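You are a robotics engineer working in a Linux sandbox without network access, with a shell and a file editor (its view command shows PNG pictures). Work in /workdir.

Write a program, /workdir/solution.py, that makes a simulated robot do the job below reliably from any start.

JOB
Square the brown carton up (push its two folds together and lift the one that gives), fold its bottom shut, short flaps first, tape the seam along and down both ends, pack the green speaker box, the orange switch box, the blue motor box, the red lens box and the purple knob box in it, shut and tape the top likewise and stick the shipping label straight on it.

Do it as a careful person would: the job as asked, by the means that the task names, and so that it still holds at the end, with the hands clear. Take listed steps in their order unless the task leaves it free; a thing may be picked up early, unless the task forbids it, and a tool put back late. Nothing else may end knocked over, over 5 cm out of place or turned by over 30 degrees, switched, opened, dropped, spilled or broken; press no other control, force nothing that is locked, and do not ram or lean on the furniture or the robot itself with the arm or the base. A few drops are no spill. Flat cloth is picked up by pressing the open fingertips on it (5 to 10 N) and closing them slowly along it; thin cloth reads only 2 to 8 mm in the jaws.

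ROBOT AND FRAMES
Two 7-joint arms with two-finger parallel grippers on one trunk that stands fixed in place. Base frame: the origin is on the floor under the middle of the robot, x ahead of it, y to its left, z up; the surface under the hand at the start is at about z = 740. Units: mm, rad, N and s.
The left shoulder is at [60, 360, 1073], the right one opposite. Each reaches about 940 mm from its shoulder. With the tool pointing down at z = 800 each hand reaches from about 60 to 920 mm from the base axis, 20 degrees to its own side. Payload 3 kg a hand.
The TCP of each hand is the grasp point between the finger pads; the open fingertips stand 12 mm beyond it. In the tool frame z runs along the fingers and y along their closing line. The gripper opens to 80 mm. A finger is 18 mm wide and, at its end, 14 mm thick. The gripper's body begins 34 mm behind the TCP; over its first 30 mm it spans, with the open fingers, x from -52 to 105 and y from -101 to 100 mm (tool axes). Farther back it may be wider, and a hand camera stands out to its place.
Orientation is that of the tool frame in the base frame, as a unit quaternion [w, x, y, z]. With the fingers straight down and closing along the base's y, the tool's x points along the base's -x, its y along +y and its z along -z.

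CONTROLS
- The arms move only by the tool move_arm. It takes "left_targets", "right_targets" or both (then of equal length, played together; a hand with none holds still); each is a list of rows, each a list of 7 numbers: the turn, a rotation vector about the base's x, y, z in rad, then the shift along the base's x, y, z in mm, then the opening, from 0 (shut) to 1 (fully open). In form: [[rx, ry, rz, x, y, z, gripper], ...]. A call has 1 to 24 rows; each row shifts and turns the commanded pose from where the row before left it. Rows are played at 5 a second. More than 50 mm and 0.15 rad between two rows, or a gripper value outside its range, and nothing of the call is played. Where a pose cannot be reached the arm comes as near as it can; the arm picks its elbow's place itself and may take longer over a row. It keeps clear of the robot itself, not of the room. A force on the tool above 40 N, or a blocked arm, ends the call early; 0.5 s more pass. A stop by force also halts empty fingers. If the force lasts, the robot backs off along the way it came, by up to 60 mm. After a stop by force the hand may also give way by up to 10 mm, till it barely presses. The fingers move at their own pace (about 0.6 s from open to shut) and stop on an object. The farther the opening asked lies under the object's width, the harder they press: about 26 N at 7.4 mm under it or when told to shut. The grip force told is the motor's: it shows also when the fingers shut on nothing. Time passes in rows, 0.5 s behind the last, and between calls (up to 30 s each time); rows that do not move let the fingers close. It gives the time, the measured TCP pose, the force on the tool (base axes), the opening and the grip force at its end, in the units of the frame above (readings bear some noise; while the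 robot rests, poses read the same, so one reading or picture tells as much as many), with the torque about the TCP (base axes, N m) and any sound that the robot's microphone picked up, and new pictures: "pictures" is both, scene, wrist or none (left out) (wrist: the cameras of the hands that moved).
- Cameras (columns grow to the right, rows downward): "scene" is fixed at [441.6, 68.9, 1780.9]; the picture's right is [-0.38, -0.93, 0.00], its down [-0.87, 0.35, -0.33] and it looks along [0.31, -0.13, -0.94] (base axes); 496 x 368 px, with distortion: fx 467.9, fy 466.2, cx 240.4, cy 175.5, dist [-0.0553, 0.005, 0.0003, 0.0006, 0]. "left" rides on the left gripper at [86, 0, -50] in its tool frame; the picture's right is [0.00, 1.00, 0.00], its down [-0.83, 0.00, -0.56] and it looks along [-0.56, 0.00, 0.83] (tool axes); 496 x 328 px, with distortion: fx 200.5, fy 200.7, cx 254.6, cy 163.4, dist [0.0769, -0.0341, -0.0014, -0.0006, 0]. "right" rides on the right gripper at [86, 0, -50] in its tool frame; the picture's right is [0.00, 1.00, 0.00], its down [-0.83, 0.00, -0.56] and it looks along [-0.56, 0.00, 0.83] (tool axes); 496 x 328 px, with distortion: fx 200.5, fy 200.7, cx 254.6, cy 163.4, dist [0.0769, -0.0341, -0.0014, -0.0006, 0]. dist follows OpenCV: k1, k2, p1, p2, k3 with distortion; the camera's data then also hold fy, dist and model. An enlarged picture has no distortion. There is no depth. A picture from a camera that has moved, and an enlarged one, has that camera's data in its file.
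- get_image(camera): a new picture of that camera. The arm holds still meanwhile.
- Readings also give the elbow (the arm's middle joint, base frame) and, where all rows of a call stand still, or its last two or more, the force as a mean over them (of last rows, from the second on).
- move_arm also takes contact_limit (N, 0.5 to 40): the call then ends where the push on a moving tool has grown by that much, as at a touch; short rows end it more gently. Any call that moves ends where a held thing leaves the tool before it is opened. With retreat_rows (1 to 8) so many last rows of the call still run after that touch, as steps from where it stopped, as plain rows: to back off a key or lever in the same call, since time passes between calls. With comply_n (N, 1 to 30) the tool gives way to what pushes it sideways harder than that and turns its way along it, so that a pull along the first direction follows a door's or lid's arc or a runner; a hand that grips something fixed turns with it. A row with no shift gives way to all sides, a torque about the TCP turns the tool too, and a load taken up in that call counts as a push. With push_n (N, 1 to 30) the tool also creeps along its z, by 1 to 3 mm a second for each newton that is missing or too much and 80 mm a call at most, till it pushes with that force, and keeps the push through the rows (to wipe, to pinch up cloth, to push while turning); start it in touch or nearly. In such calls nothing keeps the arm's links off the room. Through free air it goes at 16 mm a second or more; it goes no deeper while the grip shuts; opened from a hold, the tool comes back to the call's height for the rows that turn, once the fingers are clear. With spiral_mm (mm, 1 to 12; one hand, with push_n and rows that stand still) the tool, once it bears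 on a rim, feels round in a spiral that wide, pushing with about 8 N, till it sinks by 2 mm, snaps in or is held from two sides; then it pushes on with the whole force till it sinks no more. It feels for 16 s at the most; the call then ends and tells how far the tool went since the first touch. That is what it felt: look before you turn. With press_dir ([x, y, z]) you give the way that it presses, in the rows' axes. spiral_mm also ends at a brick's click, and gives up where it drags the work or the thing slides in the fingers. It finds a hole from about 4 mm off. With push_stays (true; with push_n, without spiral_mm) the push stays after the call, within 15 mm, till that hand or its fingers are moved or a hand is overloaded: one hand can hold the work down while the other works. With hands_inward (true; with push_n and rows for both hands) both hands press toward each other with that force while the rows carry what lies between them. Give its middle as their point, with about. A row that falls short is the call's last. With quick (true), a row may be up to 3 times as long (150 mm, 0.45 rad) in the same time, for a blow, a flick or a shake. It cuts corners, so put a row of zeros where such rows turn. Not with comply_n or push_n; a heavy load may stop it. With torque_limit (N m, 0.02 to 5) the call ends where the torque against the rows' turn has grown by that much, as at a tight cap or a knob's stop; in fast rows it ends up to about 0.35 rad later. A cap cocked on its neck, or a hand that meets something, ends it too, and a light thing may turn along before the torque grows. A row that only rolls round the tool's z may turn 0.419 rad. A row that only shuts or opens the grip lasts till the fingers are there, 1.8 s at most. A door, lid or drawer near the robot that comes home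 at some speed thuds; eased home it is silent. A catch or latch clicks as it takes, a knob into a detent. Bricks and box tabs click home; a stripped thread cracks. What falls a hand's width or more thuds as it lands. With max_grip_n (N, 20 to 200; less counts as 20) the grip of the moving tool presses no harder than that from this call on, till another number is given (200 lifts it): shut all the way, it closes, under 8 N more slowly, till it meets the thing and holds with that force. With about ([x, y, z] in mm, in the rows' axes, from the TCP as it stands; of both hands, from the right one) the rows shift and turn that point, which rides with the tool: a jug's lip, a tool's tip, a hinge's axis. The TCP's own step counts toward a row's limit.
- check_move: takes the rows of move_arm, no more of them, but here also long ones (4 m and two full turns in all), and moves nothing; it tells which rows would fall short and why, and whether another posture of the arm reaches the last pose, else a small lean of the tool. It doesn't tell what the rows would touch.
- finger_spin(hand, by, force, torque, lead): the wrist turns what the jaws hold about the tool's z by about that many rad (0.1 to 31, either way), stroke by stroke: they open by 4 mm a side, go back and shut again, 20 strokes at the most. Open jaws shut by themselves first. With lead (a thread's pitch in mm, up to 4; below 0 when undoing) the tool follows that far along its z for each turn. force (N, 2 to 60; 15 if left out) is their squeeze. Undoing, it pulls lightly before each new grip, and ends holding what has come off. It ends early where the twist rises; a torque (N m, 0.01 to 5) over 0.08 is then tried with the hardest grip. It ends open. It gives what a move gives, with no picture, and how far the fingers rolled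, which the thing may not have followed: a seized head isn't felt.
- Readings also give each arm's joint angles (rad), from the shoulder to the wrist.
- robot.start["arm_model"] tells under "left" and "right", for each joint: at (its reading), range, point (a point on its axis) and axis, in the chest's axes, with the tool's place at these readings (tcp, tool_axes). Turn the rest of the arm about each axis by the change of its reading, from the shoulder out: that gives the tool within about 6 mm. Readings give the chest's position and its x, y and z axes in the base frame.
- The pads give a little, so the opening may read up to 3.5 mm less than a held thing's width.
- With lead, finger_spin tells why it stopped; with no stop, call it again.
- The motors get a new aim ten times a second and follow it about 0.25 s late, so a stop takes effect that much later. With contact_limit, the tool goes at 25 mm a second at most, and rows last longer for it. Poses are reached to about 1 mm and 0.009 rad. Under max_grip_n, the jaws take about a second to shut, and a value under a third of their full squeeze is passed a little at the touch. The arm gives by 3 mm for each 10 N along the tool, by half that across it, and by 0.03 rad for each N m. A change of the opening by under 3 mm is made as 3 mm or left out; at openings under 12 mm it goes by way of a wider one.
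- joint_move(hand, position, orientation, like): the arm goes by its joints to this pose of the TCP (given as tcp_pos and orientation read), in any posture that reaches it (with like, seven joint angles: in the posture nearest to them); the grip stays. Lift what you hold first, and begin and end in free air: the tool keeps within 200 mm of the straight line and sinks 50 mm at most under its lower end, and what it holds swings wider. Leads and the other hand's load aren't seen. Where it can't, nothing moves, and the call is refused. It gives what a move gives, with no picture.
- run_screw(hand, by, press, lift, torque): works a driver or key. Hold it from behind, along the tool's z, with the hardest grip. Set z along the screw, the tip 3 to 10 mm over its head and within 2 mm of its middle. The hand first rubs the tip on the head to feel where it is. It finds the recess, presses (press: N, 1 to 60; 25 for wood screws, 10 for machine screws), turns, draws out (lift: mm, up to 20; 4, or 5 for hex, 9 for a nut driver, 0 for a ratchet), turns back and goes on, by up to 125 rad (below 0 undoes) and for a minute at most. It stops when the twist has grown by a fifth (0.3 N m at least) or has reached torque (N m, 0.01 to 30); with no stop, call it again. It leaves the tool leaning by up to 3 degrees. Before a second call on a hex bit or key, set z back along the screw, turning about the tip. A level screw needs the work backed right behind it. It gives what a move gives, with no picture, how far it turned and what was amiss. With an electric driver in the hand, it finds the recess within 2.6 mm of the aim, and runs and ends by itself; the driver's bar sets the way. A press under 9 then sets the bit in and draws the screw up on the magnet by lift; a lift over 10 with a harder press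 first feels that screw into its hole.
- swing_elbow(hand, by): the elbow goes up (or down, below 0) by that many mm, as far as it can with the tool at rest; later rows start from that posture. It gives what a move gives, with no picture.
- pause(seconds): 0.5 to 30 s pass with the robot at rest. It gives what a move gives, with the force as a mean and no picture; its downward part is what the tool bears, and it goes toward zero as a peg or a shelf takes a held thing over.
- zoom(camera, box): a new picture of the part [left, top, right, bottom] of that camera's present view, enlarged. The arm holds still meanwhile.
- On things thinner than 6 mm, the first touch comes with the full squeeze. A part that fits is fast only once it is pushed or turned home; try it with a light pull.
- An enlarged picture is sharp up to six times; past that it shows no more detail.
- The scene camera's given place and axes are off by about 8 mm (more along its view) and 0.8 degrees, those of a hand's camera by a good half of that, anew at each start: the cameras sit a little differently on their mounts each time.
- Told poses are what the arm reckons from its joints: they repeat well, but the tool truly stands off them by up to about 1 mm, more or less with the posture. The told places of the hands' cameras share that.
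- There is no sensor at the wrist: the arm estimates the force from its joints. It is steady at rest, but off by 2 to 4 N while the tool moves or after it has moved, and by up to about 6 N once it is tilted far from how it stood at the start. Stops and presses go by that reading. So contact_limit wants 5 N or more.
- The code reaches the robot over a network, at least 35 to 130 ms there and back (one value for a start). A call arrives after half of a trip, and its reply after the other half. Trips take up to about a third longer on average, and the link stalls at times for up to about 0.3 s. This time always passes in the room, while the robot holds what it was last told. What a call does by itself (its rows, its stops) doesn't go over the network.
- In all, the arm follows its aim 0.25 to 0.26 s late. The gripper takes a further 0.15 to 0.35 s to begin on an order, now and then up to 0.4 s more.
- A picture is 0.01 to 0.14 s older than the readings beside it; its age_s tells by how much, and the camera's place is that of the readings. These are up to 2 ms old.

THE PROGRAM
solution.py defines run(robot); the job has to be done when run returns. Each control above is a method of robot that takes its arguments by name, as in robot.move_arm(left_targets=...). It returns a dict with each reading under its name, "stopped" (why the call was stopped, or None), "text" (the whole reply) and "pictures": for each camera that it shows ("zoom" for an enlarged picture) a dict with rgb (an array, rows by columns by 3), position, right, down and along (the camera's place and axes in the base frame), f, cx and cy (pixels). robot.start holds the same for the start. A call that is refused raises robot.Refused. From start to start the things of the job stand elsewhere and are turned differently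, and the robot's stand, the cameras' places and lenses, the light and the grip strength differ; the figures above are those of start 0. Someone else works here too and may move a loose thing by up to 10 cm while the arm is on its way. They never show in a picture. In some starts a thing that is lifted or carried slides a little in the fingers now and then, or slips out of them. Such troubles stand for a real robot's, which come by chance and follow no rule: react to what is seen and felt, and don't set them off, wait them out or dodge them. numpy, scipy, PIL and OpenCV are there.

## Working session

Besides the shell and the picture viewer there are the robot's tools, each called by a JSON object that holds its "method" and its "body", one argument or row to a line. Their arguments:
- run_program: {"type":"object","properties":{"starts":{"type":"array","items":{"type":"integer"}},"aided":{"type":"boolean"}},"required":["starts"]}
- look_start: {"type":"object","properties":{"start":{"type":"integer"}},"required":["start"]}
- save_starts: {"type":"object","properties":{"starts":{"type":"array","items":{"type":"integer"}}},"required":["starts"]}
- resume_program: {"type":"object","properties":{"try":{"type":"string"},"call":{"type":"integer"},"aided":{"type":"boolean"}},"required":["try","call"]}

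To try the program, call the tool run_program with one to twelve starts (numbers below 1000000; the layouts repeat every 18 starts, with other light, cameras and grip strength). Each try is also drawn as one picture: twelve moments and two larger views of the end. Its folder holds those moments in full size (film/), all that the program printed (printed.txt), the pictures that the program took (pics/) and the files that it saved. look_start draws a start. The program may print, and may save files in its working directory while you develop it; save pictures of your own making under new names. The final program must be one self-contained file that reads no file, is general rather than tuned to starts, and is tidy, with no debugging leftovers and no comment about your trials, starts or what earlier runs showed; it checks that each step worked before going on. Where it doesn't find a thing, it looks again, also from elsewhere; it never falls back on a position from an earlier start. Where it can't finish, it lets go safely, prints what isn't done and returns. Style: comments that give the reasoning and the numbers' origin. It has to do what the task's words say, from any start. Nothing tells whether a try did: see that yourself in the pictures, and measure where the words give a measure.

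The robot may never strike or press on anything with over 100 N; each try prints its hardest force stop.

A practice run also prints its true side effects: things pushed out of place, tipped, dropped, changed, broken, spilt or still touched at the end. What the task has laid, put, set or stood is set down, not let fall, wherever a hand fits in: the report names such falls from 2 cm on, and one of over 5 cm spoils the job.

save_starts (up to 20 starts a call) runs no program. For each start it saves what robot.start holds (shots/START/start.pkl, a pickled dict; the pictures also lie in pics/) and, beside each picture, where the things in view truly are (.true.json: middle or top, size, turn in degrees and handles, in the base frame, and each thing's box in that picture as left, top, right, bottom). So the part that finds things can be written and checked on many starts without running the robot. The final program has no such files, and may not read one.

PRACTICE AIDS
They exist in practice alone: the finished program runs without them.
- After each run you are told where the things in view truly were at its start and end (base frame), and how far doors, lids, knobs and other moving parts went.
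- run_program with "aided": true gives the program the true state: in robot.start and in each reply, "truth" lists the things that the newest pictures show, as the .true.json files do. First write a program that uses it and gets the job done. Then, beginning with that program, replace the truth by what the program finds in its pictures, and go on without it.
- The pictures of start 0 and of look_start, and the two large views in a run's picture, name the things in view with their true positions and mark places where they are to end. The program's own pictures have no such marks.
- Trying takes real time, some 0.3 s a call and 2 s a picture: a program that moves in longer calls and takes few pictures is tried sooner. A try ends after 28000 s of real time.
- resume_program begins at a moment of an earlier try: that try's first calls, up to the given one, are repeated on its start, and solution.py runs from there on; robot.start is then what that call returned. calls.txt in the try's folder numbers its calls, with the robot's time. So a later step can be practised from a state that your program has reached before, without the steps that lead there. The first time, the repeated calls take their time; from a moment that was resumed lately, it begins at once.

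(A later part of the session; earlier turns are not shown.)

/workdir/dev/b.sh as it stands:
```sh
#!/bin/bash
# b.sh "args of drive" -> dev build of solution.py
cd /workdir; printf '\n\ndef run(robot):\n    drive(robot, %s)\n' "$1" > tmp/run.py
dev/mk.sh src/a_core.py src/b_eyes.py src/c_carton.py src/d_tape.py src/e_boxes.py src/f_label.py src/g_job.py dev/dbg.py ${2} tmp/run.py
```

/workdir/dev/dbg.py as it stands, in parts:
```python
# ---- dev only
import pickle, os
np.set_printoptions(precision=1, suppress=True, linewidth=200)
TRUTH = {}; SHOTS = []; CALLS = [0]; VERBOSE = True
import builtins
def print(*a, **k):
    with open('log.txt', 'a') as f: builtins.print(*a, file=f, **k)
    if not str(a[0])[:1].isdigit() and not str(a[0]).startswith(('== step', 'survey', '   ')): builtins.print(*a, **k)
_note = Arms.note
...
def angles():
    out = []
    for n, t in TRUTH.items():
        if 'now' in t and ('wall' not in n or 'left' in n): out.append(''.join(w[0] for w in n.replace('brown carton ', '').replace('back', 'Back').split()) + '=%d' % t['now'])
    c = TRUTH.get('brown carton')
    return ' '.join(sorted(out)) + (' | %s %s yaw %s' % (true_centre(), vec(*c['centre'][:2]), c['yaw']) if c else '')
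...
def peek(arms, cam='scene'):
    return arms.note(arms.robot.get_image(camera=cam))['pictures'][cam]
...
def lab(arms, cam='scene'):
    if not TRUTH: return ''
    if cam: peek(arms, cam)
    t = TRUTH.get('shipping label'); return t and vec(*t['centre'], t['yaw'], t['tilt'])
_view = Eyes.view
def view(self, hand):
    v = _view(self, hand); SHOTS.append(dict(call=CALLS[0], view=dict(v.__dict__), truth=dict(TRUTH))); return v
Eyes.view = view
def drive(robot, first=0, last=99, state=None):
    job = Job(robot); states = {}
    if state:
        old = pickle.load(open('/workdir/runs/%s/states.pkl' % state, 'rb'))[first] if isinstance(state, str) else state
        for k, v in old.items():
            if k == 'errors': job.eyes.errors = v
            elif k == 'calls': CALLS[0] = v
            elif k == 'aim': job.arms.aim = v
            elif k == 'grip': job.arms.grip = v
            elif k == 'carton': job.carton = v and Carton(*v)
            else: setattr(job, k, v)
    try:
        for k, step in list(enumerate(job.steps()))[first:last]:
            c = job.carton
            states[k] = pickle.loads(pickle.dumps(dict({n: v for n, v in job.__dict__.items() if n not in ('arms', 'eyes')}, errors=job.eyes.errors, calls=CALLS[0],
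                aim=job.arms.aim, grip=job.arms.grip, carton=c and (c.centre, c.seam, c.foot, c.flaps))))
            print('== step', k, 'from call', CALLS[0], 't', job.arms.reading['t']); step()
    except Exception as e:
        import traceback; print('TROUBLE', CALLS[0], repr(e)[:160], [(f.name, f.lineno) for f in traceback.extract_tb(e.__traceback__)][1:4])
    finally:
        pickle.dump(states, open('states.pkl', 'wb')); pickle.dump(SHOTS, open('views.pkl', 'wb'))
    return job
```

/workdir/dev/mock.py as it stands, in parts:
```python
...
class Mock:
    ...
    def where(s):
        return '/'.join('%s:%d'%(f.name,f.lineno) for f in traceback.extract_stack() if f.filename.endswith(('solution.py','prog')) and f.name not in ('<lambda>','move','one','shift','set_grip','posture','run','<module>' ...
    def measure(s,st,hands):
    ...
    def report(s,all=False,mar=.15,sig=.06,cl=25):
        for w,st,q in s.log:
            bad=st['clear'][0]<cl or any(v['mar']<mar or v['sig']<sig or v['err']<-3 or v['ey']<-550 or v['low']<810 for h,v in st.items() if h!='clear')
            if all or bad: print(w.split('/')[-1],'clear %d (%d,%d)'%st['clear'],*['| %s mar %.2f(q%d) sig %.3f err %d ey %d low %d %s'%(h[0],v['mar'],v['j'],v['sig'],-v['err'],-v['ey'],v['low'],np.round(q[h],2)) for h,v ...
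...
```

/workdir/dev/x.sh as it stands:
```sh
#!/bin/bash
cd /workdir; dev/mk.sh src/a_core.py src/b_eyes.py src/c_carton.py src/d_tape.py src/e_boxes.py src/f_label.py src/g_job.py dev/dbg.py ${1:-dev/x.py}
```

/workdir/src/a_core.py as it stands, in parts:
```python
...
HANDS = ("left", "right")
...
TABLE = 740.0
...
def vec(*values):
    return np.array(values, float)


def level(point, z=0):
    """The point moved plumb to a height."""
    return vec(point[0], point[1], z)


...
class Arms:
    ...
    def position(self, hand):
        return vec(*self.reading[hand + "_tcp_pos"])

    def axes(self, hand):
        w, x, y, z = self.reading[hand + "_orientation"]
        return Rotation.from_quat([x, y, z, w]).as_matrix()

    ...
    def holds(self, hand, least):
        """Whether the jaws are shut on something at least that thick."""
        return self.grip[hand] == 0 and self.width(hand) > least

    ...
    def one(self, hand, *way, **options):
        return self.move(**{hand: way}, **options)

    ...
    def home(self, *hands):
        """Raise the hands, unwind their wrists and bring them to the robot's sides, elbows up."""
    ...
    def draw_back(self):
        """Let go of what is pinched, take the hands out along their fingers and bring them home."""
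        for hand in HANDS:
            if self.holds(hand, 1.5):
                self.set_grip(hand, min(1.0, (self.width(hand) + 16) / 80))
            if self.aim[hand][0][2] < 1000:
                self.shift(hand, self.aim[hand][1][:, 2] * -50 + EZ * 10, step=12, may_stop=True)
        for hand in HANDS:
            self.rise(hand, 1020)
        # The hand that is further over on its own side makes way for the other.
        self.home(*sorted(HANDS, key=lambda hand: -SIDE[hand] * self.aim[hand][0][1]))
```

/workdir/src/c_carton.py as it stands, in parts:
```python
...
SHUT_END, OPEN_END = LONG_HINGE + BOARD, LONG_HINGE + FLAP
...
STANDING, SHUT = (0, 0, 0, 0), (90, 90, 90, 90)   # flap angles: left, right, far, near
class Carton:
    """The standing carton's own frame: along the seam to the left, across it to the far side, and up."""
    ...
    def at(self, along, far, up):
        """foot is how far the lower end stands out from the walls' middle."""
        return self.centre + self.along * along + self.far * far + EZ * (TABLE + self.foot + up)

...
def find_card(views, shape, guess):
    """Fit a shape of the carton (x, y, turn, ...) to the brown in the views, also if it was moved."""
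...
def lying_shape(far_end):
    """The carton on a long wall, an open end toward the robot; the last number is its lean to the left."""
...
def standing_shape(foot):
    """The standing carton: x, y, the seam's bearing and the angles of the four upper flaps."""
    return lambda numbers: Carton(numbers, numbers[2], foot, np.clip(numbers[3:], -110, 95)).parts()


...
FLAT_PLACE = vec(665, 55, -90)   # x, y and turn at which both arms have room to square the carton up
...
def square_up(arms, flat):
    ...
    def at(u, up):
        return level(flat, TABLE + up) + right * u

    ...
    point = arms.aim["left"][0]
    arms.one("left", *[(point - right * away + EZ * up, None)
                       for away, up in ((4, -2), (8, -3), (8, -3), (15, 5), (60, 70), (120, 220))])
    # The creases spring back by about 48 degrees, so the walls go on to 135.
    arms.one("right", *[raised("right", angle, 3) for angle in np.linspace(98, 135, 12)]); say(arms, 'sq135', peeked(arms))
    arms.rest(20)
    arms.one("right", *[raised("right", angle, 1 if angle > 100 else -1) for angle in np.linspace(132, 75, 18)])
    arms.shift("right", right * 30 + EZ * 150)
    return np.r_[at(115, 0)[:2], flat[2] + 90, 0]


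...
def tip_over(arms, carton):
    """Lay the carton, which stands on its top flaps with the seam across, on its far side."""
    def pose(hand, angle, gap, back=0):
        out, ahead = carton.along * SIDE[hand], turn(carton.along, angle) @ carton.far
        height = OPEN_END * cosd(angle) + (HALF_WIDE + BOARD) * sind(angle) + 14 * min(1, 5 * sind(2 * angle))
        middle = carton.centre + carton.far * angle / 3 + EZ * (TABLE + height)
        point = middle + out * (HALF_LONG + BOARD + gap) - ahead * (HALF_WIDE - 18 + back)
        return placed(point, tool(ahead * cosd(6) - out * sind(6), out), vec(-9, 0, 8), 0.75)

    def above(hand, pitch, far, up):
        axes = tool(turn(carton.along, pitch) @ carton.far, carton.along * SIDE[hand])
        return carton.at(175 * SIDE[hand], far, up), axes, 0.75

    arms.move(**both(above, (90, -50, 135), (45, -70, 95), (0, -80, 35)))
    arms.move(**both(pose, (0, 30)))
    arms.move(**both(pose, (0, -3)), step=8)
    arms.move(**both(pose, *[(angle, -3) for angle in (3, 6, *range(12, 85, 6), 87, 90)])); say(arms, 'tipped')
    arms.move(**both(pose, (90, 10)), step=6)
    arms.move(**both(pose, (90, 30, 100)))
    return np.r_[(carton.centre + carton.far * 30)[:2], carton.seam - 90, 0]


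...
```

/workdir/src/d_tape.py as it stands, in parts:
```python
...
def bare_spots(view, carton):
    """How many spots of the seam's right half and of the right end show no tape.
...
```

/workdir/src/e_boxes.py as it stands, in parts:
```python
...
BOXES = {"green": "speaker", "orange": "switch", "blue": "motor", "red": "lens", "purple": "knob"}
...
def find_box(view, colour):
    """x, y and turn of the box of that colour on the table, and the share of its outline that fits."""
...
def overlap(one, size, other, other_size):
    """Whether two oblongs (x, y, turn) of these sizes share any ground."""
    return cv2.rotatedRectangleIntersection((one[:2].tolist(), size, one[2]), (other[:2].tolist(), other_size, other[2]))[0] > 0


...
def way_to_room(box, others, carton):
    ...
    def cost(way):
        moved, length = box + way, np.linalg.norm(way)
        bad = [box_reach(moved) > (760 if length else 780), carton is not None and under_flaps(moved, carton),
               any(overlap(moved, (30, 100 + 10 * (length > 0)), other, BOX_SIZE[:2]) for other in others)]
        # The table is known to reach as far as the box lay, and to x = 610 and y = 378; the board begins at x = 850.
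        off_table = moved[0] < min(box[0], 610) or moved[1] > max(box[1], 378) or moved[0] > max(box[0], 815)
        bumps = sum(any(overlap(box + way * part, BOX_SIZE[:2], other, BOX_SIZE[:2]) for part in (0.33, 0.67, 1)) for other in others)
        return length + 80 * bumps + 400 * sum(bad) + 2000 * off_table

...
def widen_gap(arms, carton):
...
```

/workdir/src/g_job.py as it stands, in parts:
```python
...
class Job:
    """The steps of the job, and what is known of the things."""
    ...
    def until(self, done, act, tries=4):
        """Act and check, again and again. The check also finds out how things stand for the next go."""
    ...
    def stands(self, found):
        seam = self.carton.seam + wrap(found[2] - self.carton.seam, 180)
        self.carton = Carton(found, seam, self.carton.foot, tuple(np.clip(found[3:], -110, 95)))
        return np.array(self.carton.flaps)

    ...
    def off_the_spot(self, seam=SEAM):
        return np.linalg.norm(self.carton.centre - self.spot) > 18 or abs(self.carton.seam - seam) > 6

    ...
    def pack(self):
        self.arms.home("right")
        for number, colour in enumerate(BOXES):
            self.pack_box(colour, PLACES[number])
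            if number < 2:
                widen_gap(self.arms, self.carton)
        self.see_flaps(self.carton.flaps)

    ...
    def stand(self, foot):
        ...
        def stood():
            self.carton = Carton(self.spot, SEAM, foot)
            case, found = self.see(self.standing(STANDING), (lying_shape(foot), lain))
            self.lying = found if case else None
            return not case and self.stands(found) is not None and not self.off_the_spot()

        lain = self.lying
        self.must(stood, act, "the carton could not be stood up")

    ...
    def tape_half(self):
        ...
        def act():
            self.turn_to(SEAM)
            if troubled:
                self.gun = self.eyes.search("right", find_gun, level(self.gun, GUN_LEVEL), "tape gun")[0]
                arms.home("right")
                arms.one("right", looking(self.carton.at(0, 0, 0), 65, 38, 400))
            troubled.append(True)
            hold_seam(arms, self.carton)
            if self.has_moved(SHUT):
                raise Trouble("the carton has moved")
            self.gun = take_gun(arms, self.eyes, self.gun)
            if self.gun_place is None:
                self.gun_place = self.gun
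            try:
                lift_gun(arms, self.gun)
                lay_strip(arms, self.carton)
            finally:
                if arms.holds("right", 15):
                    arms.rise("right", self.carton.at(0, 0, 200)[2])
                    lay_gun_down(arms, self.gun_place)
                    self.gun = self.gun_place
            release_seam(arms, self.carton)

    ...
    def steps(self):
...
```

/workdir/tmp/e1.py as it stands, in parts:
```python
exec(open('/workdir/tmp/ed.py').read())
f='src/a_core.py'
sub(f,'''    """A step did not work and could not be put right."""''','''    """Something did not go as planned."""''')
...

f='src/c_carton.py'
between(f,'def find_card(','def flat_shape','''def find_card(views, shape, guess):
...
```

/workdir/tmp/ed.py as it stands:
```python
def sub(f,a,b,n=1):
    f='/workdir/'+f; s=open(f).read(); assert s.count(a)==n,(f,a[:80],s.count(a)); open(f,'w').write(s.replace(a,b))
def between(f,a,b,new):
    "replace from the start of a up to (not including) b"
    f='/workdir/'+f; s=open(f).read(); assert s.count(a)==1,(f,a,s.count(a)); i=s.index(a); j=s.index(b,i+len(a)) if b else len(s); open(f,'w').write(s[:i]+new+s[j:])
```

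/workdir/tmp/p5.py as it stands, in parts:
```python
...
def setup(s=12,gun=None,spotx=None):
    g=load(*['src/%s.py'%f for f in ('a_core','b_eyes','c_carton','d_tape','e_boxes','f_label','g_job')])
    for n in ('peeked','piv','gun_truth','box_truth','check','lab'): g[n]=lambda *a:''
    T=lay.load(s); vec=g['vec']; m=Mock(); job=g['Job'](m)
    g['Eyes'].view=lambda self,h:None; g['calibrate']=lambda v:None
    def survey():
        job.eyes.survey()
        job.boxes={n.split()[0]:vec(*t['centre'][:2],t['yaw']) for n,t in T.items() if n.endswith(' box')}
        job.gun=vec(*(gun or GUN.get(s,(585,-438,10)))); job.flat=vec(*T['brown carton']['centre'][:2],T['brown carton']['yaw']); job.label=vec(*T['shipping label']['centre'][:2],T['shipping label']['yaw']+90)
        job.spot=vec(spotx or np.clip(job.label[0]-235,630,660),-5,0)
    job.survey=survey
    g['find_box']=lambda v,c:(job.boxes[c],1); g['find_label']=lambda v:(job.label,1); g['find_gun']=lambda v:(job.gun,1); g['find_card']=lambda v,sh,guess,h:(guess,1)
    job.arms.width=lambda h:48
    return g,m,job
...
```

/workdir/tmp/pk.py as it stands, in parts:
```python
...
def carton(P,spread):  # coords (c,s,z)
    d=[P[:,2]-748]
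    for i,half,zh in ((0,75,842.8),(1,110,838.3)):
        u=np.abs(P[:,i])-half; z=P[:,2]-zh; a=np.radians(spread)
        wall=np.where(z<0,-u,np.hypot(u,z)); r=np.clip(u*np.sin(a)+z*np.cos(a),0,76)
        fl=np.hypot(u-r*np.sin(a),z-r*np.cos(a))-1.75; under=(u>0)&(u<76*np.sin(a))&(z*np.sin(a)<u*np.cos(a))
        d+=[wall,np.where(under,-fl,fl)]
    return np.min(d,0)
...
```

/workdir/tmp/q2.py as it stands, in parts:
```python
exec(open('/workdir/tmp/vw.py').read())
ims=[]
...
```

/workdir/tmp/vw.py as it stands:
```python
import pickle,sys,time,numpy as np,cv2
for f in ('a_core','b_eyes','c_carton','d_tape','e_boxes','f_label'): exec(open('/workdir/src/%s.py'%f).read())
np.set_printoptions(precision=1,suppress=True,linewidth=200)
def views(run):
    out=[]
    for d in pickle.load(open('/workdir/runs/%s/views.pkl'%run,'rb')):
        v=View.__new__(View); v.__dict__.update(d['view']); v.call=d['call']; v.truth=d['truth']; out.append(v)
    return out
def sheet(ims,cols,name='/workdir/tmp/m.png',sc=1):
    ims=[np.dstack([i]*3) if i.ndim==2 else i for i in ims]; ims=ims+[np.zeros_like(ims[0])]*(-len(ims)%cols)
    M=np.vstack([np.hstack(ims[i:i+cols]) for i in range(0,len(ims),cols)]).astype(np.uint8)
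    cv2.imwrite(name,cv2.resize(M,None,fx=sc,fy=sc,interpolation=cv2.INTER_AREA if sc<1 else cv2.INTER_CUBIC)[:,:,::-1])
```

```bash
cd /workdir; cat > tmp/e2.py <<'E'
exec(open('/workdir/tmp/ed.py').read())
sub('src/a_core.py','''        """Let go of what is pinched, take the hands out along their fingers and bring them home."""
        for hand in HANDS:
''','''        """Set down what is held, take the hands out along their fingers and bring them home."""
        for hand in HANDS:
            if self.holds(hand, 15):
                self.one(hand, (level(self.aim[hand][0], TABLE + 30), None), step=10, contact_limit=10, may_stop=True)
''')
sub('src/g_job.py','''                widen_gap(self.arms, self.carton)''','''                self.until(lambda: True, lambda: widen_gap(self.arms, self.carton))''')
sub('src/c_carton.py','''    return np.r_[at(115, 0)[:2], flat[2] + 90, 0]\n''','')
sub('src/c_carton.py','''    return np.r_[(carton.centre + carton.far * 30)[:2], carton.seam - 90, 0]\n''','')
sub('src/g_job.py','''            self.lying = found if case else None
            return not case and self.stands(found) is not None and not self.off_the_spot()
''','''            self.lying = found if case else None
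            if not case:
                self.stands(found)
            return not case and not self.off_the_spot()
''')
sub('dev/dbg.py','''for k, step in list(enumerate(job.steps()))[first:last]:''','''for k, (_, step) in list(enumerate(job.steps()))[first:last]:''')
sub('dev/dbg.py','''def drive(''','''def note_contrast(c): print(CALLS[0], 'tape', (c * 100).astype(int))
def drive(''')
sub('dev/dbg.py','''    finally:
        pickle.dump(states''','''    else: print('DONE', job.flaws, angles(), lab(job.arms, None))
    finally:
        pickle.dump(states''')
sub('dev/dbg.py','''    if not str(a[0])[:1].isdigit() and not str(a[0]).startswith(('== step', 'survey', '   ')): builtins.print(*a, **k)''',
 '''    if not str(a[0])[:1].isdigit() and not str(a[0]).startswith(('== step', 'survey', '   ')): builtins.print(' '.join(map(str, a))[:170].replace('a move was cut short ', ''))''')
sub('dev/dbg.py',"""v = _view(self, hand); SHOTS.append(dict(call=CALLS[0], view=dict(v.__dict__), truth=dict(TRUTH))); return v""",
 """v = _view(self, hand); SHOTS.append(dict(call=CALLS[0], view=dict(v.__dict__), truth=dict(TRUTH), tool=(self.arms.position(hand), self.arms.axes(hand)), by=[f.name for f in traceback.extract_stack()[-5:-1]])); return v""")
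sub('dev/dbg.py','import pickle, os','import pickle, os, traceback')
sub('dev/dbg.py','import traceback; print','print')
sub('dev/dbg.py',"""    if cam: peek(arms, cam)
""","""    if cam in HANDS: EYES[0].view(cam)
    elif cam: peek(arms, cam)
""")
sub('dev/dbg.py',"job = Job(robot); states = {}","job = Job(robot); states = {}; EYES.append(job.eyes)")
sub('dev/dbg.py',"TRUTH = {};","EYES = []; TRUTH = {};")
sub('tmp/vw.py',"v.truth=d['truth'];","v.truth=d['truth']; v.by=d.get('by'); v.tool=d.get('tool');")
sub('tmp/vw.py',"np.set_printoptions","say=note_contrast=lambda *a:None\nnp.set_printoptions")
between('tmp/p5.py',"    g['find_box']=",None,'''    g['find_box']=lambda v,c:(job.boxes[c],1); g['find_label']=lambda v,*a:(job.label,1); g['find_gun']=lambda v:(job.gun,1); g['find_card']=lambda v,sh,guess:(guess,1)
    g['still_there']=g['is_packed']=lambda *a:True; g['bare_spots']=lambda *a:0
    def width(h):
        n=[f.name for f in traceback.extract_stack()]
        return 3.2 if 'pinch_card' in n else 22 if h=='right' and 'tape_half' in n else .4 if 'put_label' in n else 0 if 'draw_back' in n else 48
    job.arms.width=width
    class Rip(str):
        def __contains__(s,x): return True
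    note=job.arms.note
    def note2(r): r=note(r); job.arms.sounds=Rip(); return r
    job.arms.note=note2
    return g,m,job
if __name__=='__main__':
    g,m,job=setup(int(sys.argv[1]))
    for k,(nm,st) in enumerate(job.steps()):
        n=len(m.log); st(); L=m.log; m.log=L[n:]; print('== step',k,nm,len(m.log),'calls t',int(m.t)); m.report(cl=30); m.log=L
''')
sub('dev/mock.py',"'posture','run',","'posture','call','rise','run',")
E
python3 tmp/e2.py; time python3 tmp/p5.py 3 2>&1 | cut -c1-230
```

```text
== step 0 find the things 7 calls t 12
Traceback (most recent call last):
  File "/workdir/tmp/p5.py", line 36, in <module>
    n=len(m.log); st(); L=m.log; m.log=L[n:]; print('== step',k,nm,len(m.log),'calls t',int(m.t)); m.report(cl=30); m.log=L
                  ~~^^
  File "src/g_job.py.prog", line 126, in clear_the_spot
  File "src/g_job.py.prog", line 27, in must
  File "src/g_job.py.prog", line 18, in until
  File "src/g_job.py.prog", line 116, in park
  File "src/g_job.py.prog", line 98, in take_box
  File "src/e_boxes.py.prog", line 97, in way_to_room
  File "src/e_boxes.py.prog", line 91, in cost
  File "src/e_boxes.py.prog", line 91, in <genexpr>
  File "src/e_boxes.py.prog", line 77, in overlap
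cv2.error: OpenCV(4.12.0) :-1: error: (-5:Bad argument) in function 'rotatedRectangleIntersection'
> Overload resolution failed:
>  - Can't parse ''rect1' size'. Sequence item with index 1 has a wrong type
>  - Can't parse ''rect1' size'. Sequence item with index 1 has a wrong type

real	0m1.877s
user	0m1.926s
sys	0m0.072s
```

```bash
cd /workdir; cat > tmp/q3.py <<'E'
exec(open('/workdir/tmp/vw.py').read())
note_contrast=lambda c:print('   tape',(c*100).astype(int))
vs={v.call:v for v in views('061_start3')}
def cs(a,b,cases):
    t=time.time(); out=[find_card([vs[a],vs[b]],*c) for c in cases]; print(a,*['%s %.2f |'%o for o in out],'%.1fs'%(time.time()-t))
st=lambda foot,fl,c=(652,-5,115):(standing_shape(foot),np.r_[c,fl])
cs(94,95,[(lying_shape(OPEN_END),vec(665,-88,0,0)),(flat_shape,FLAT_PLACE)])
cs(123,124,[(lying_shape(OPEN_END),vec(665,-88,0,0)),(flat_shape,FLAT_PLACE),st(OPEN_END,STANDING)])
cs(138,139,[st(OPEN_END,STANDING),(lying_shape(OPEN_END),vec(665,-88,0,0)),st(OPEN_END,(88,88,0,0)),st(OPEN_END,(88,0,0,0))])
cs(157,158,[st(OPEN_END,(80,80,48,48)),st(OPEN_END,SHUT),st(OPEN_END,(80,80,0,48))])
cs(232,233,[st(OPEN_END,SHUT),st(OPEN_END,(80,80,48,48)),(lying_shape(SHUT_END),vec(682,-5,0,0))])
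cs(347,348,[(lying_shape(SHUT_END),vec(682,-5,0,0)),st(OPEN_END,SHUT,(652,-5,90))])
cs(362,363,[st(SHUT_END,STANDING),(lying_shape(SHUT_END),vec(682,-5,0,0)),st(SHUT_END,(-63,-63,-53,-53))])
cs(376,377,[st(SHUT_END,(-63,-63,-53,-53)),st(SHUT_END,STANDING),st(SHUT_END,(65,65,-53,-53)),st(SHUT_END,(65,-63,-53,-53))])
for c in (158,233,330): print(bare_spots(vs[c],Carton(vec(655,-5,0),114 if c<300 else 117,OPEN_END)))
t=time.time(); print([find_box(vs[4],c) for c in BOXES],time.time()-t)
E
python3 tmp/q3.py
```

```text
94 [665.3 -30.3   0.4  89.8] 0.71 | [665.3  52.5 -89.7] 0.86 | 0.2s
123 [665.  -89.5   0.1   0.4] 0.80 | [635.2 -74.9   0.2] 0.32 | [657.  -59.6 179.9  64.8  41.2  76.8  44.7] 0.51 | 3.8s
138 [650.8  -3.5 115.5  -4.8   1.9  -0.1   0.9] 0.83 | [691.6  30.9  25.    7.9] 0.42 | [652.5  -1.2 115.4  -2.6   2.9   2.7  -0.6] 0.72 | [651.8  -2.3 115.3  -2.3   1.9   1.4  -0.2] 0.81 | 4.3s
157 [655.   -4.8 113.7  81.2  80.5  51.7  53. ] 0.93 | [654.8  -5.1 113.4  90.   54.9  48.4  54.9] 0.89 | [654.9  -5.  113.5 -33.5  54.9  51.5  54.3] 0.90 | 1.1s
232 [655.5  -5.3 113.6  97.4  57.3  89.5  86.8] 0.87 | [655.4  -5.2 113.7  81.   81.   89.1  87. ] 0.89 | [694.2  15.9  21.3   3.5] 0.60 | 1.3s
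347 [681.5  -7.1   0.    2.9] 0.95 | [638.9 -11.9  90.2  92.2 625.7  82.4  95.1] 0.70 | 3.4s
362 [653.8  -6.  115.1   2.2   4.6   1.7   0.8] 0.91 | [697.4   6.2  26.   -5.6] 0.59 | [654.   -7.2 115.1 -43.2   4.8   1.1   0.6] 0.73 | 1.1s
376 [654.6  -4.5 115.9 -66.  -63.9 -55.4 -53.1] 0.95 | [654.6  -4.8 115.8 -15.  -63.5 -55.6 -52.9] 0.82 | [654.4  -4.2 115.9 -14.4  70.4 -55.1 -53. ] 0.70 | [654.6  -4.8 115.8 -15.8 -63.5 -55.6 -52.9] 0.82 | 4.7s
   tape [0 0 0 0 0 0 0 0 0 0 0 0 0 0 0]
15
   tape [24 24 24 24 25 25 25 24 24 24 24 23  9  6  6]
0
   tape [24 24 24 24 24 24 24 24 24 24 24 23  8  1  0]
2
[(array([656.7, 147.4, -72.6]), 1.0), (array([780.3, 285.7,   8.7]), 1.0), (array([635.1, 252.2,  -8.9]), 1.0), (array([628.8, 378.1, -10.4]), 1.0), (array([790.1, 173.6, -59.7]), 1.0)] 0.225935697555542
```

```bash
cd /workdir; python3 - <<'E'
exec(open('/workdir/tmp/ed.py').read())
sub('src/e_boxes.py','overlap(moved, (30, 100 + 10 * (length > 0)), other','overlap(moved, (30, 110 if length else 100), other')
E
time python3 tmp/p5.py 3 2>&1 | cut -c1-230
```

```text
== step 0 find the things 7 calls t 12
== step 1 make room for the carton 62 calls t 119
== step 2 square the carton up 39 calls t 243
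== step 3 stand it bottom up 13 calls t 273
== step 4 fold its bottom shut 17 calls t 345
== step 5 tape its bottom 134 calls t 641
take_gun:54 JOINT dev 8 sink 0 clear 286 (12,5) | r mar 0.11(q7) sig 0.152 err 0 ey 202 low 1011 [ 1.06  0.99 -1.53  2.11  1.52  1.04  1.97]
take_gun:55 clear 286 (12,5) | r mar 0.11(q7) sig 0.190 err 0 ey 166 low 1011 [ 1.06  0.99 -1.53  2.11  1.52  1.04  1.97]
take_gun:60 clear 267 (14,5) | r mar 0.15(q7) sig 0.194 err 0 ey 174 low 884 [ 0.87  1.18 -1.16  2.05  1.9   0.88  1.76]
lay_gun_down:79 clear 268 (14,5) | r mar 0.11(q7) sig 0.188 err 0 ey 173 low 894 [ 1.06  0.98 -1.52  2.11  1.51  1.03  1.97]
home:197 clear 250 (38,38) | r mar 0.10(q7) sig 0.153 err 0 ey 169 low 1011 [ 1.33  0.79 -1.55  1.88  0.94  1.27 -0.11]
take_gun:54 JOINT dev 8 sink 0 clear 286 (12,5) | r mar 0.11(q7) sig 0.152 err 0 ey 202 low 1011 [ 1.06  0.99 -1.53  2.11  1.52  1.04  1.97]
take_gun:55 clear 286 (12,5) | r mar 0.11(q7) sig 0.190 err 0 ey 166 low 1011 [ 1.06  0.99 -1.53  2.11  1.52  1.04  1.97]
take_gun:60 clear 267 (14,5) | r mar 0.15(q7) sig 0.194 err 0 ey 174 low 884 [ 0.87  1.18 -1.16  2.05  1.9   0.88  1.76]
lay_gun_down:79 clear 268 (14,5) | r mar 0.11(q7) sig 0.188 err 0 ey 173 low 894 [ 1.06  0.98 -1.52  2.11  1.51  1.03  1.97]
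home:197 clear 250 (38,38) | r mar 0.10(q7) sig 0.153 err 0 ey 169 low 1011 [ 1.33  0.79 -1.55  1.88  0.94  1.27 -0.11]
== step 6 turn it over 34 calls t 721
tip_over:229 clear 213 (37,37) | l mar 0.11(q5) sig 0.228 err 0 ey 266 low 814 [ 0.41  0.48  0.1   2.48 -2.75  1.42  1.46] | r mar 0.09(q5) sig 0.227 err 0 ey 271 low 814 [ 0.38  0.47  0.1   2.5  -2.77  1.42  1.46]
tip_over:230 clear 147 (37,37) | l mar 0.13(q5) sig 0.228 err 0 ey 263 low 814 [ 0.44  0.5   0.13  2.43 -2.69  1.41  1.42] | r mar 0.10(q5) sig 0.228 err 0 ey 269 low 814 [ 0.41  0.5   0.14  2.45 -2.71  1.41  1.42]
== step 7 spread its top flaps 10 calls t 762
== step 8 pack the five boxes 90 calls t 913
== step 9 fold its top shut 20 calls t 995
== step 10 tape its top 134 calls t 1293
take_gun:54 JOINT dev 8 sink 0 clear 299 (11,5) | r mar 0.11(q7) sig 0.152 err 0 ey 202 low 1011 [ 1.06  0.99 -1.53  2.11  1.52  1.04  1.97]
take_gun:55 clear 299 (11,5) | r mar 0.11(q7) sig 0.190 err 0 ey 166 low 1011 [ 1.06  0.99 -1.53  2.11  1.52  1.04  1.97]
take_gun:60 clear 277 (13,5) | r mar 0.15(q7) sig 0.194 err 0 ey 174 low 884 [ 0.87  1.18 -1.16  2.05  1.9   0.88  1.76]
lay_gun_down:79 clear 281 (13,5) | r mar 0.11(q7) sig 0.186 err 0 ey 176 low 894 [ 1.06  0.96 -1.51  2.11  1.49  1.01  1.97]
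home:197 clear 238 (38,38) | r mar 0.09(q7) sig 0.149 err 0 ey 172 low 1011 [ 1.33  0.76 -1.53  1.88  0.91  1.24 -0.1 ]
take_gun:54 JOINT dev 8 sink 0 clear 299 (11,5) | r mar 0.11(q7) sig 0.152 err 0 ey 202 low 1011 [ 1.06  0.99 -1.53  2.11  1.52  1.04  1.97]
take_gun:55 clear 299 (11,5) | r mar 0.11(q7) sig 0.190 err 0 ey 166 low 1011 [ 1.06  0.99 -1.53  2.11  1.52  1.04  1.97]
take_gun:60 clear 277 (13,5) | r mar 0.15(q7) sig 0.194 err 0 ey 174 low 884 [ 0.87  1.18 -1.16  2.05  1.9   0.88  1.76]
lay_gun_down:79 clear 281 (13,5) | r mar 0.11(q7) sig 0.186 err 0 ey 176 low 894 [ 1.06  0.96 -1.51  2.11  1.49  1.01  1.97]
home:197 clear 238 (38,38) | r mar 0.09(q7) sig 0.149 err 0 ey 172 low 1011 [ 1.33  0.76 -1.53  1.88  0.91  1.24 -0.1 ]
== step 11 stick the label on 36 calls t 1378
stick_label:71 clear 19 (37,23) | l mar 0.73(q6) sig 0.091 err 0 ey 297 low 913 [ 0.14  0.62  0.52  1.94  1.61  0.16 -2.21]
stick_label:72 clear 26 (37,23) | r mar 0.57(q7) sig 0.165 err 0 ey 469 low 937 [-0.61  1.13  1.14  1.77 -0.37  0.88 -3.07]
stick_label:74 clear 29 (37,23) | r mar 0.53(q7) sig 0.162 err 0 ey 481 low 938 [-0.65  1.13  1.14  1.74 -0.36  0.93 -3.11]
real	0m10.582s
user	0m10.697s
sys	0m0.078s
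```

```bash
cd /workdir; dev/b.sh "0, 99"
```

```text
(no output)
```

{"method": "run_program", "body": {
  "starts": [0,1,2,4,5,7,9,10,13,17],
  "aided": true
}}

```text
start 0: the program ran to its end; ended at 1661 s after 928 calls; force stops 4, the hardest at 46 N; side effects: none; picture: runs/063_start0/film.png
truly, at the start (base frame, mm): brown carton middle [664.0, -163.0, 742.0], turned -75.0 degrees; green speaker box middle [774.0, 307.0, 757.0], turned 7.0 degrees; brown carton inside top [621.0, -174.0, 818.0], turned -75.0 degrees; orange switch box middle [644.0, 31.0, 757.0], turned 52.0 degrees; blue motor box middle [907.0, 166.0, 757.0], turned -106.0 degrees; red lens box middle [731.0, 175.0, 757.0], turned 62.0 degrees; purple knob box middle [832.0, 66.0, 757.0], turned 175.0 degrees; shipping label middle [943.0, -450.0, 815.0], turned -88.0 degrees; brown carton back wall middle [702.0, -307.0, 751.0], turned to 178.0 degrees (shut 90.0, open 0.0); brown carton back bottom flap middle [617.0, -330.0, 751.0], turned to 0.0 degrees (shut 90.0, open 0.0); brown carton front bottom flap middle [578.0, -185.0, 742.0], turned to 0.0 degrees (shut 90.0, open 0.0); brown carton left wall middle [655.0, -129.0, 748.0], turned to 2.0 degrees (shut 90.0, open 0.0); brown carton left bottom flap middle [573.0, -150.0, 748.0], turned to 0.0 degrees (shut 90.0, open 0.0); brown carton back top flap middle [788.0, -285.0, 751.0], turned to 0.0 degrees (shut 90.0, open 0.0); brown carton front top flap middle [750.0, -140.0, 742.0], turned to 0.0 degrees (shut 90.0, open 0.0); brown carton left top flap middle [737.0, -107.0, 748.0], turned to 0.0 degrees (shut 90.0, open 0.0)
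truly, at the end (base frame, mm): brown carton middle [589.0, -34.0, 793.0], turned 115.0 degrees; green speaker box middle [726.0, 378.0, 757.0], turned 25.0 degrees; brown carton inside top [658.0, -1.0, 748.0], turned 115.0 degrees; orange switch box middle [806.0, 248.0, 757.0], turned 24.0 degrees; blue motor box middle [816.0, 349.0, 757.0], turned -155.0 degrees; red lens box middle [695.0, 288.0, 757.0], turned 25.0 degrees; purple knob box middle [624.0, 377.0, 757.0], turned -155.0 degrees; shipping label middle [944.0, -451.0, 815.0], turned -88.0 degrees; brown carton right top flap middle [614.0, 95.0, 877.0], turned to 12.5 degrees (shut 90.0, open 0.0); brown carton front top flap middle [589.0, -33.0, 881.0], turned to 0.6 degrees (shut 90.0, open 0.0); brown carton left top flap middle [711.0, -112.0, 875.0], turned to -20.3 degrees (shut 90.0, open 0.0); brown carton back top flap middle [726.0, 35.0, 881.0], turned to 0.8 degrees (shut 90.0, open 0.0); brown carton right wall middle [610.0, 102.0, 793.0], turned to 88.2 degrees (shut 90.0, open 0.0); brown carton left wall middle [705.0, -101.0, 793.0], turned to 88.2 degrees (shut 90.0, open 0.0); brown carton back wall middle [726.0, 35.0, 792.0], turned to 91.8 degrees (shut 90.0, open 0.0); brown carton right bottom flap middle [627.0, 68.0, 746.0], turned to 89.9 degrees (shut 90.0, open 0.0)
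truly, parts that move: brown carton back wall turns from 90 (shut) to 0 (open) degrees: 178 at the start, 45 to 178 on the way, 91.8 at the end; brown carton back bottom flap turns from 90 (shut) to 0 (open) degrees: 0 at the start, -2.2 to 90.3 on the way, 90.2 at the end; brown carton front bottom flap turns from 90 (shut) to 0 (open) degrees: 0 at the start, 0 to 90.3 on the way, 89.9 at the end; brown carton left wall turns from 90 (shut) to 0 (open) degrees: 2 at the start, 2 to 135 on the way, 88.2 at the end; brown carton left bottom flap turns from 90 (shut) to 0 (open) degrees: 0 at the start, 0 to 144.4 on the way, 89.9 at the end; brown carton back top flap turns from 90 (shut) to 0 (open) degrees: 0 at the start, -2.2 to 2 on the way, 0.8 at the end; brown carton front top flap turns from 90 (shut) to 0 (open) degrees: 0 at the start, 0 to 1.1 on the way, 0.6 at the end; brown carton left top flap turns from 90 (shut) to 0 (open) degrees: 0 at the start, -20.6 to 0 on the way, -20.3 at the end
Starting this step again: (out of reach)
Starting this step again: the red box has moved
Starting this step again: (stopped in row 3 (right hand): the held thing left the tool; the commanded pose is now the measured one)
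Starting this step again: the tape gun is not where it was
Starting this step again: the robot refused: it found no way there; nothing moved
Starting this step again: the robot refused: it found no way there; nothing moved
Starting this step again: the tape gun is not where it was
Starting this step again: (stopped in row 14 (left hand): the force on the tool passed its limit at 45 N (the readings are from after the stop); the 
Starting this step again: (stopped in row 13 (left hand): the force on the tool passed its limit at 46 N (the readings are from after the stop); the 
Starting this step again: (stopped in row 14 (left hand): the force on the tool passed its limit at 44 N (the readings are from after the stop); the 
Starting this step again: (stopped in row 14 (left hand): the force on the tool passed its limit at 45 N (the readings are from after the stop); the 
TROUBLE 926 Trouble('the top flaps do not stay out') [('spread', 1459), ('must', 1185)]

start 1: the program ran to its end; ended at 3111 s after 1825 calls; force stops 0; side effects: none; picture: runs/063_start1/film.png
truly, at the start (base frame, mm): brown carton middle [700.0, 15.0, 742.0], turned -90.0 degrees; green speaker box middle [620.0, 202.0, 757.0], turned -87.0 degrees; brown carton inside top [655.0, 15.0, 818.0], turned -90.0 degrees; orange switch box middle [566.0, 315.0, 757.0], turned -7.0 degrees; blue motor box middle [828.0, 326.0, 757.0], turned 119.0 degrees; red lens box middle [712.0, 330.0, 757.0], turned -42.0 degrees; purple knob box middle [797.0, 166.0, 757.0], turned -8.0 degrees; shipping label middle [870.0, -295.0, 815.0], turned -90.0 degrees; brown carton back bottom flap middle [611.0, -135.0, 751.0], turned to 0.0 degrees (shut 90.0, open 0.0); brown carton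 back wall middle [700.0, -135.0, 751.0], turned to 178.0 degrees (shut 90.0, open 0.0); brown carton front bottom flap middle [611.0, 15.0, 742.0], turned to 0.0 degrees (shut 90.0, open 0.0); brown carton back top flap middle [789.0, -135.0, 751.0], turned to 0.0 degrees (shut 90.0, open 0.0); brown carton left bottom flap middle [615.0, 50.0, 748.0], turned to 0.0 degrees (shut 90.0, open 0.0); brown carton left wall middle [700.0, 50.0, 748.0], turned to 2.0 degrees (shut 90.0, open 0.0); brown carton front top flap middle [789.0, 15.0, 742.0], turned to 0.0 degrees (shut 90.0, open 0.0); brown carton left top flap middle [785.0, 50.0, 748.0], turned to 0.0 degrees (shut 90.0, open 0.0)
truly, at the end (base frame, mm): brown carton middle [716.0, -3.0, 792.0], turned -65.0 degrees; shipping label middle [615.0, -52.0, 847.0], turned 25.0 degrees; brown carton back top flap middle [614.0, -57.0, 844.0], turned to 88.6 degrees (shut 90.0, open 0.0); brown carton left top flap middle [618.0, 29.0, 839.0], turned to 89.6 degrees (shut 90.0, open 0.0); brown carton right top flap middle [678.0, -105.0, 839.0], turned to 89.6 degrees (shut 90.0, open 0.0); brown carton front top flap middle [682.0, -19.0, 844.0], turned to 88.6 degrees (shut 90.0, open 0.0); brown carton back wall middle [579.0, -73.0, 792.0], turned to 92.0 degrees (shut 90.0, open 0.0); brown carton left wall middle [600.0, 63.0, 792.0], turned to 88.0 degrees (shut 90.0, open 0.0); brown carton right wall middle [695.0, -139.0, 792.0], turned to 88.0 degrees (shut 90.0, open 0.0)
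truly, parts that move: brown carton back bottom flap turns from 90 (shut) to 0 (open) degrees: 0 at the start, -2.2 to 90.4 on the way, 90 at the end; brown carton back wall turns from 90 (shut) to 0 (open) degrees: 178 at the start, 45 to 178 on the way, 92 at the end; brown carton front bottom flap turns from 90 (shut) to 0 (open) degrees: 0 at the start, 0 to 90.3 on the way, 89.9 at the end; brown carton back top flap turns from 90 (shut) to 0 (open) degrees: 0 at the start, -91.4 to 89.3 on the way, 88.6 at the end; brown carton left bottom flap turns from 90 (shut) to 0 (open) degrees: 0 at the start, 0 to 150 on the way, 89.7 at the end; brown carton left wall turns from 90 (shut) to 0 (open) degrees: 2 at the start, 2 to 104.3 on the way, 88 at the end; brown carton front top flap turns from 90 (shut) to 0 (open) degrees: 0 at the start, -93 to 89.6 on the way, 88.6 at the end; brown carton left top flap turns from 90 (shut) to 0 (open) degrees: 0 at the start, -110.9 to 107.4 on the way, 89.6 at the end
Starting this step again: the purple box has moved
Starting this step again: (out of reach)
Starting this step again: (stopped in row 5 (left hand): the held thing left the tool; the commanded pose is now the measured one)
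Starting this step again: (stopped in row 4 (right hand): the held thing left the tool; the commanded pose is now the measured one)
DONE ['the tape has gaps', 'the tape has gaps', 'the tape has gaps', 'the tape has gaps'] Bbf=90 Btf=88 fbf=89 ftf=88 lbf=89 ltf=89 lw=88 rbf=89 rtf=89 | [647.5 -38.  792

start 2: the program ran to its end; ended at 388 s after 187 calls; force stops 0; side effects: none; picture: runs/063_start2/film.png
truly, at the start (base frame, mm): brown carton middle [737.0, -64.0, 742.0], turned -94.0 degrees; green speaker box middle [706.0, 217.0, 757.0], turned -163.0 degrees; brown carton inside top [692.0, -61.0, 818.0], turned -94.0 degrees; orange switch box middle [719.0, 319.0, 757.0], turned 108.0 degrees; blue motor box middle [561.0, 273.0, 757.0], turned 92.0 degrees; red lens box middle [591.0, 173.0, 757.0], turned 9.0 degrees; purple knob box middle [834.0, 213.0, 757.0], turned -97.0 degrees; shipping label middle [908.0, -352.0, 815.0], turned -80.0 degrees; brown carton back bottom flap middle [639.0, -208.0, 751.0], turned to 0.0 degrees (shut 90.0, open 0.0); brown carton back wall middle [727.0, -214.0, 751.0], turned to 178.0 degrees (shut 90.0, open 0.0); brown carton front bottom flap middle [648.0, -58.0, 742.0], turned to 0.0 degrees (shut 90.0, open 0.0); brown carton left bottom flap middle [654.0, -23.0, 748.0], turned to 0.0 degrees (shut 90.0, open 0.0); brown carton back top flap middle [816.0, -219.0, 751.0], turned to 0.0 degrees (shut 90.0, open 0.0); brown carton left wall middle [739.0, -29.0, 748.0], turned to 2.0 degrees (shut 90.0, open 0.0); brown carton front top flap middle [826.0, -70.0, 742.0], turned to 0.0 degrees (shut 90.0, open 0.0); brown carton left top flap middle [824.0, -35.0, 748.0], turned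 to 0.0 degrees (shut 90.0, open 0.0)
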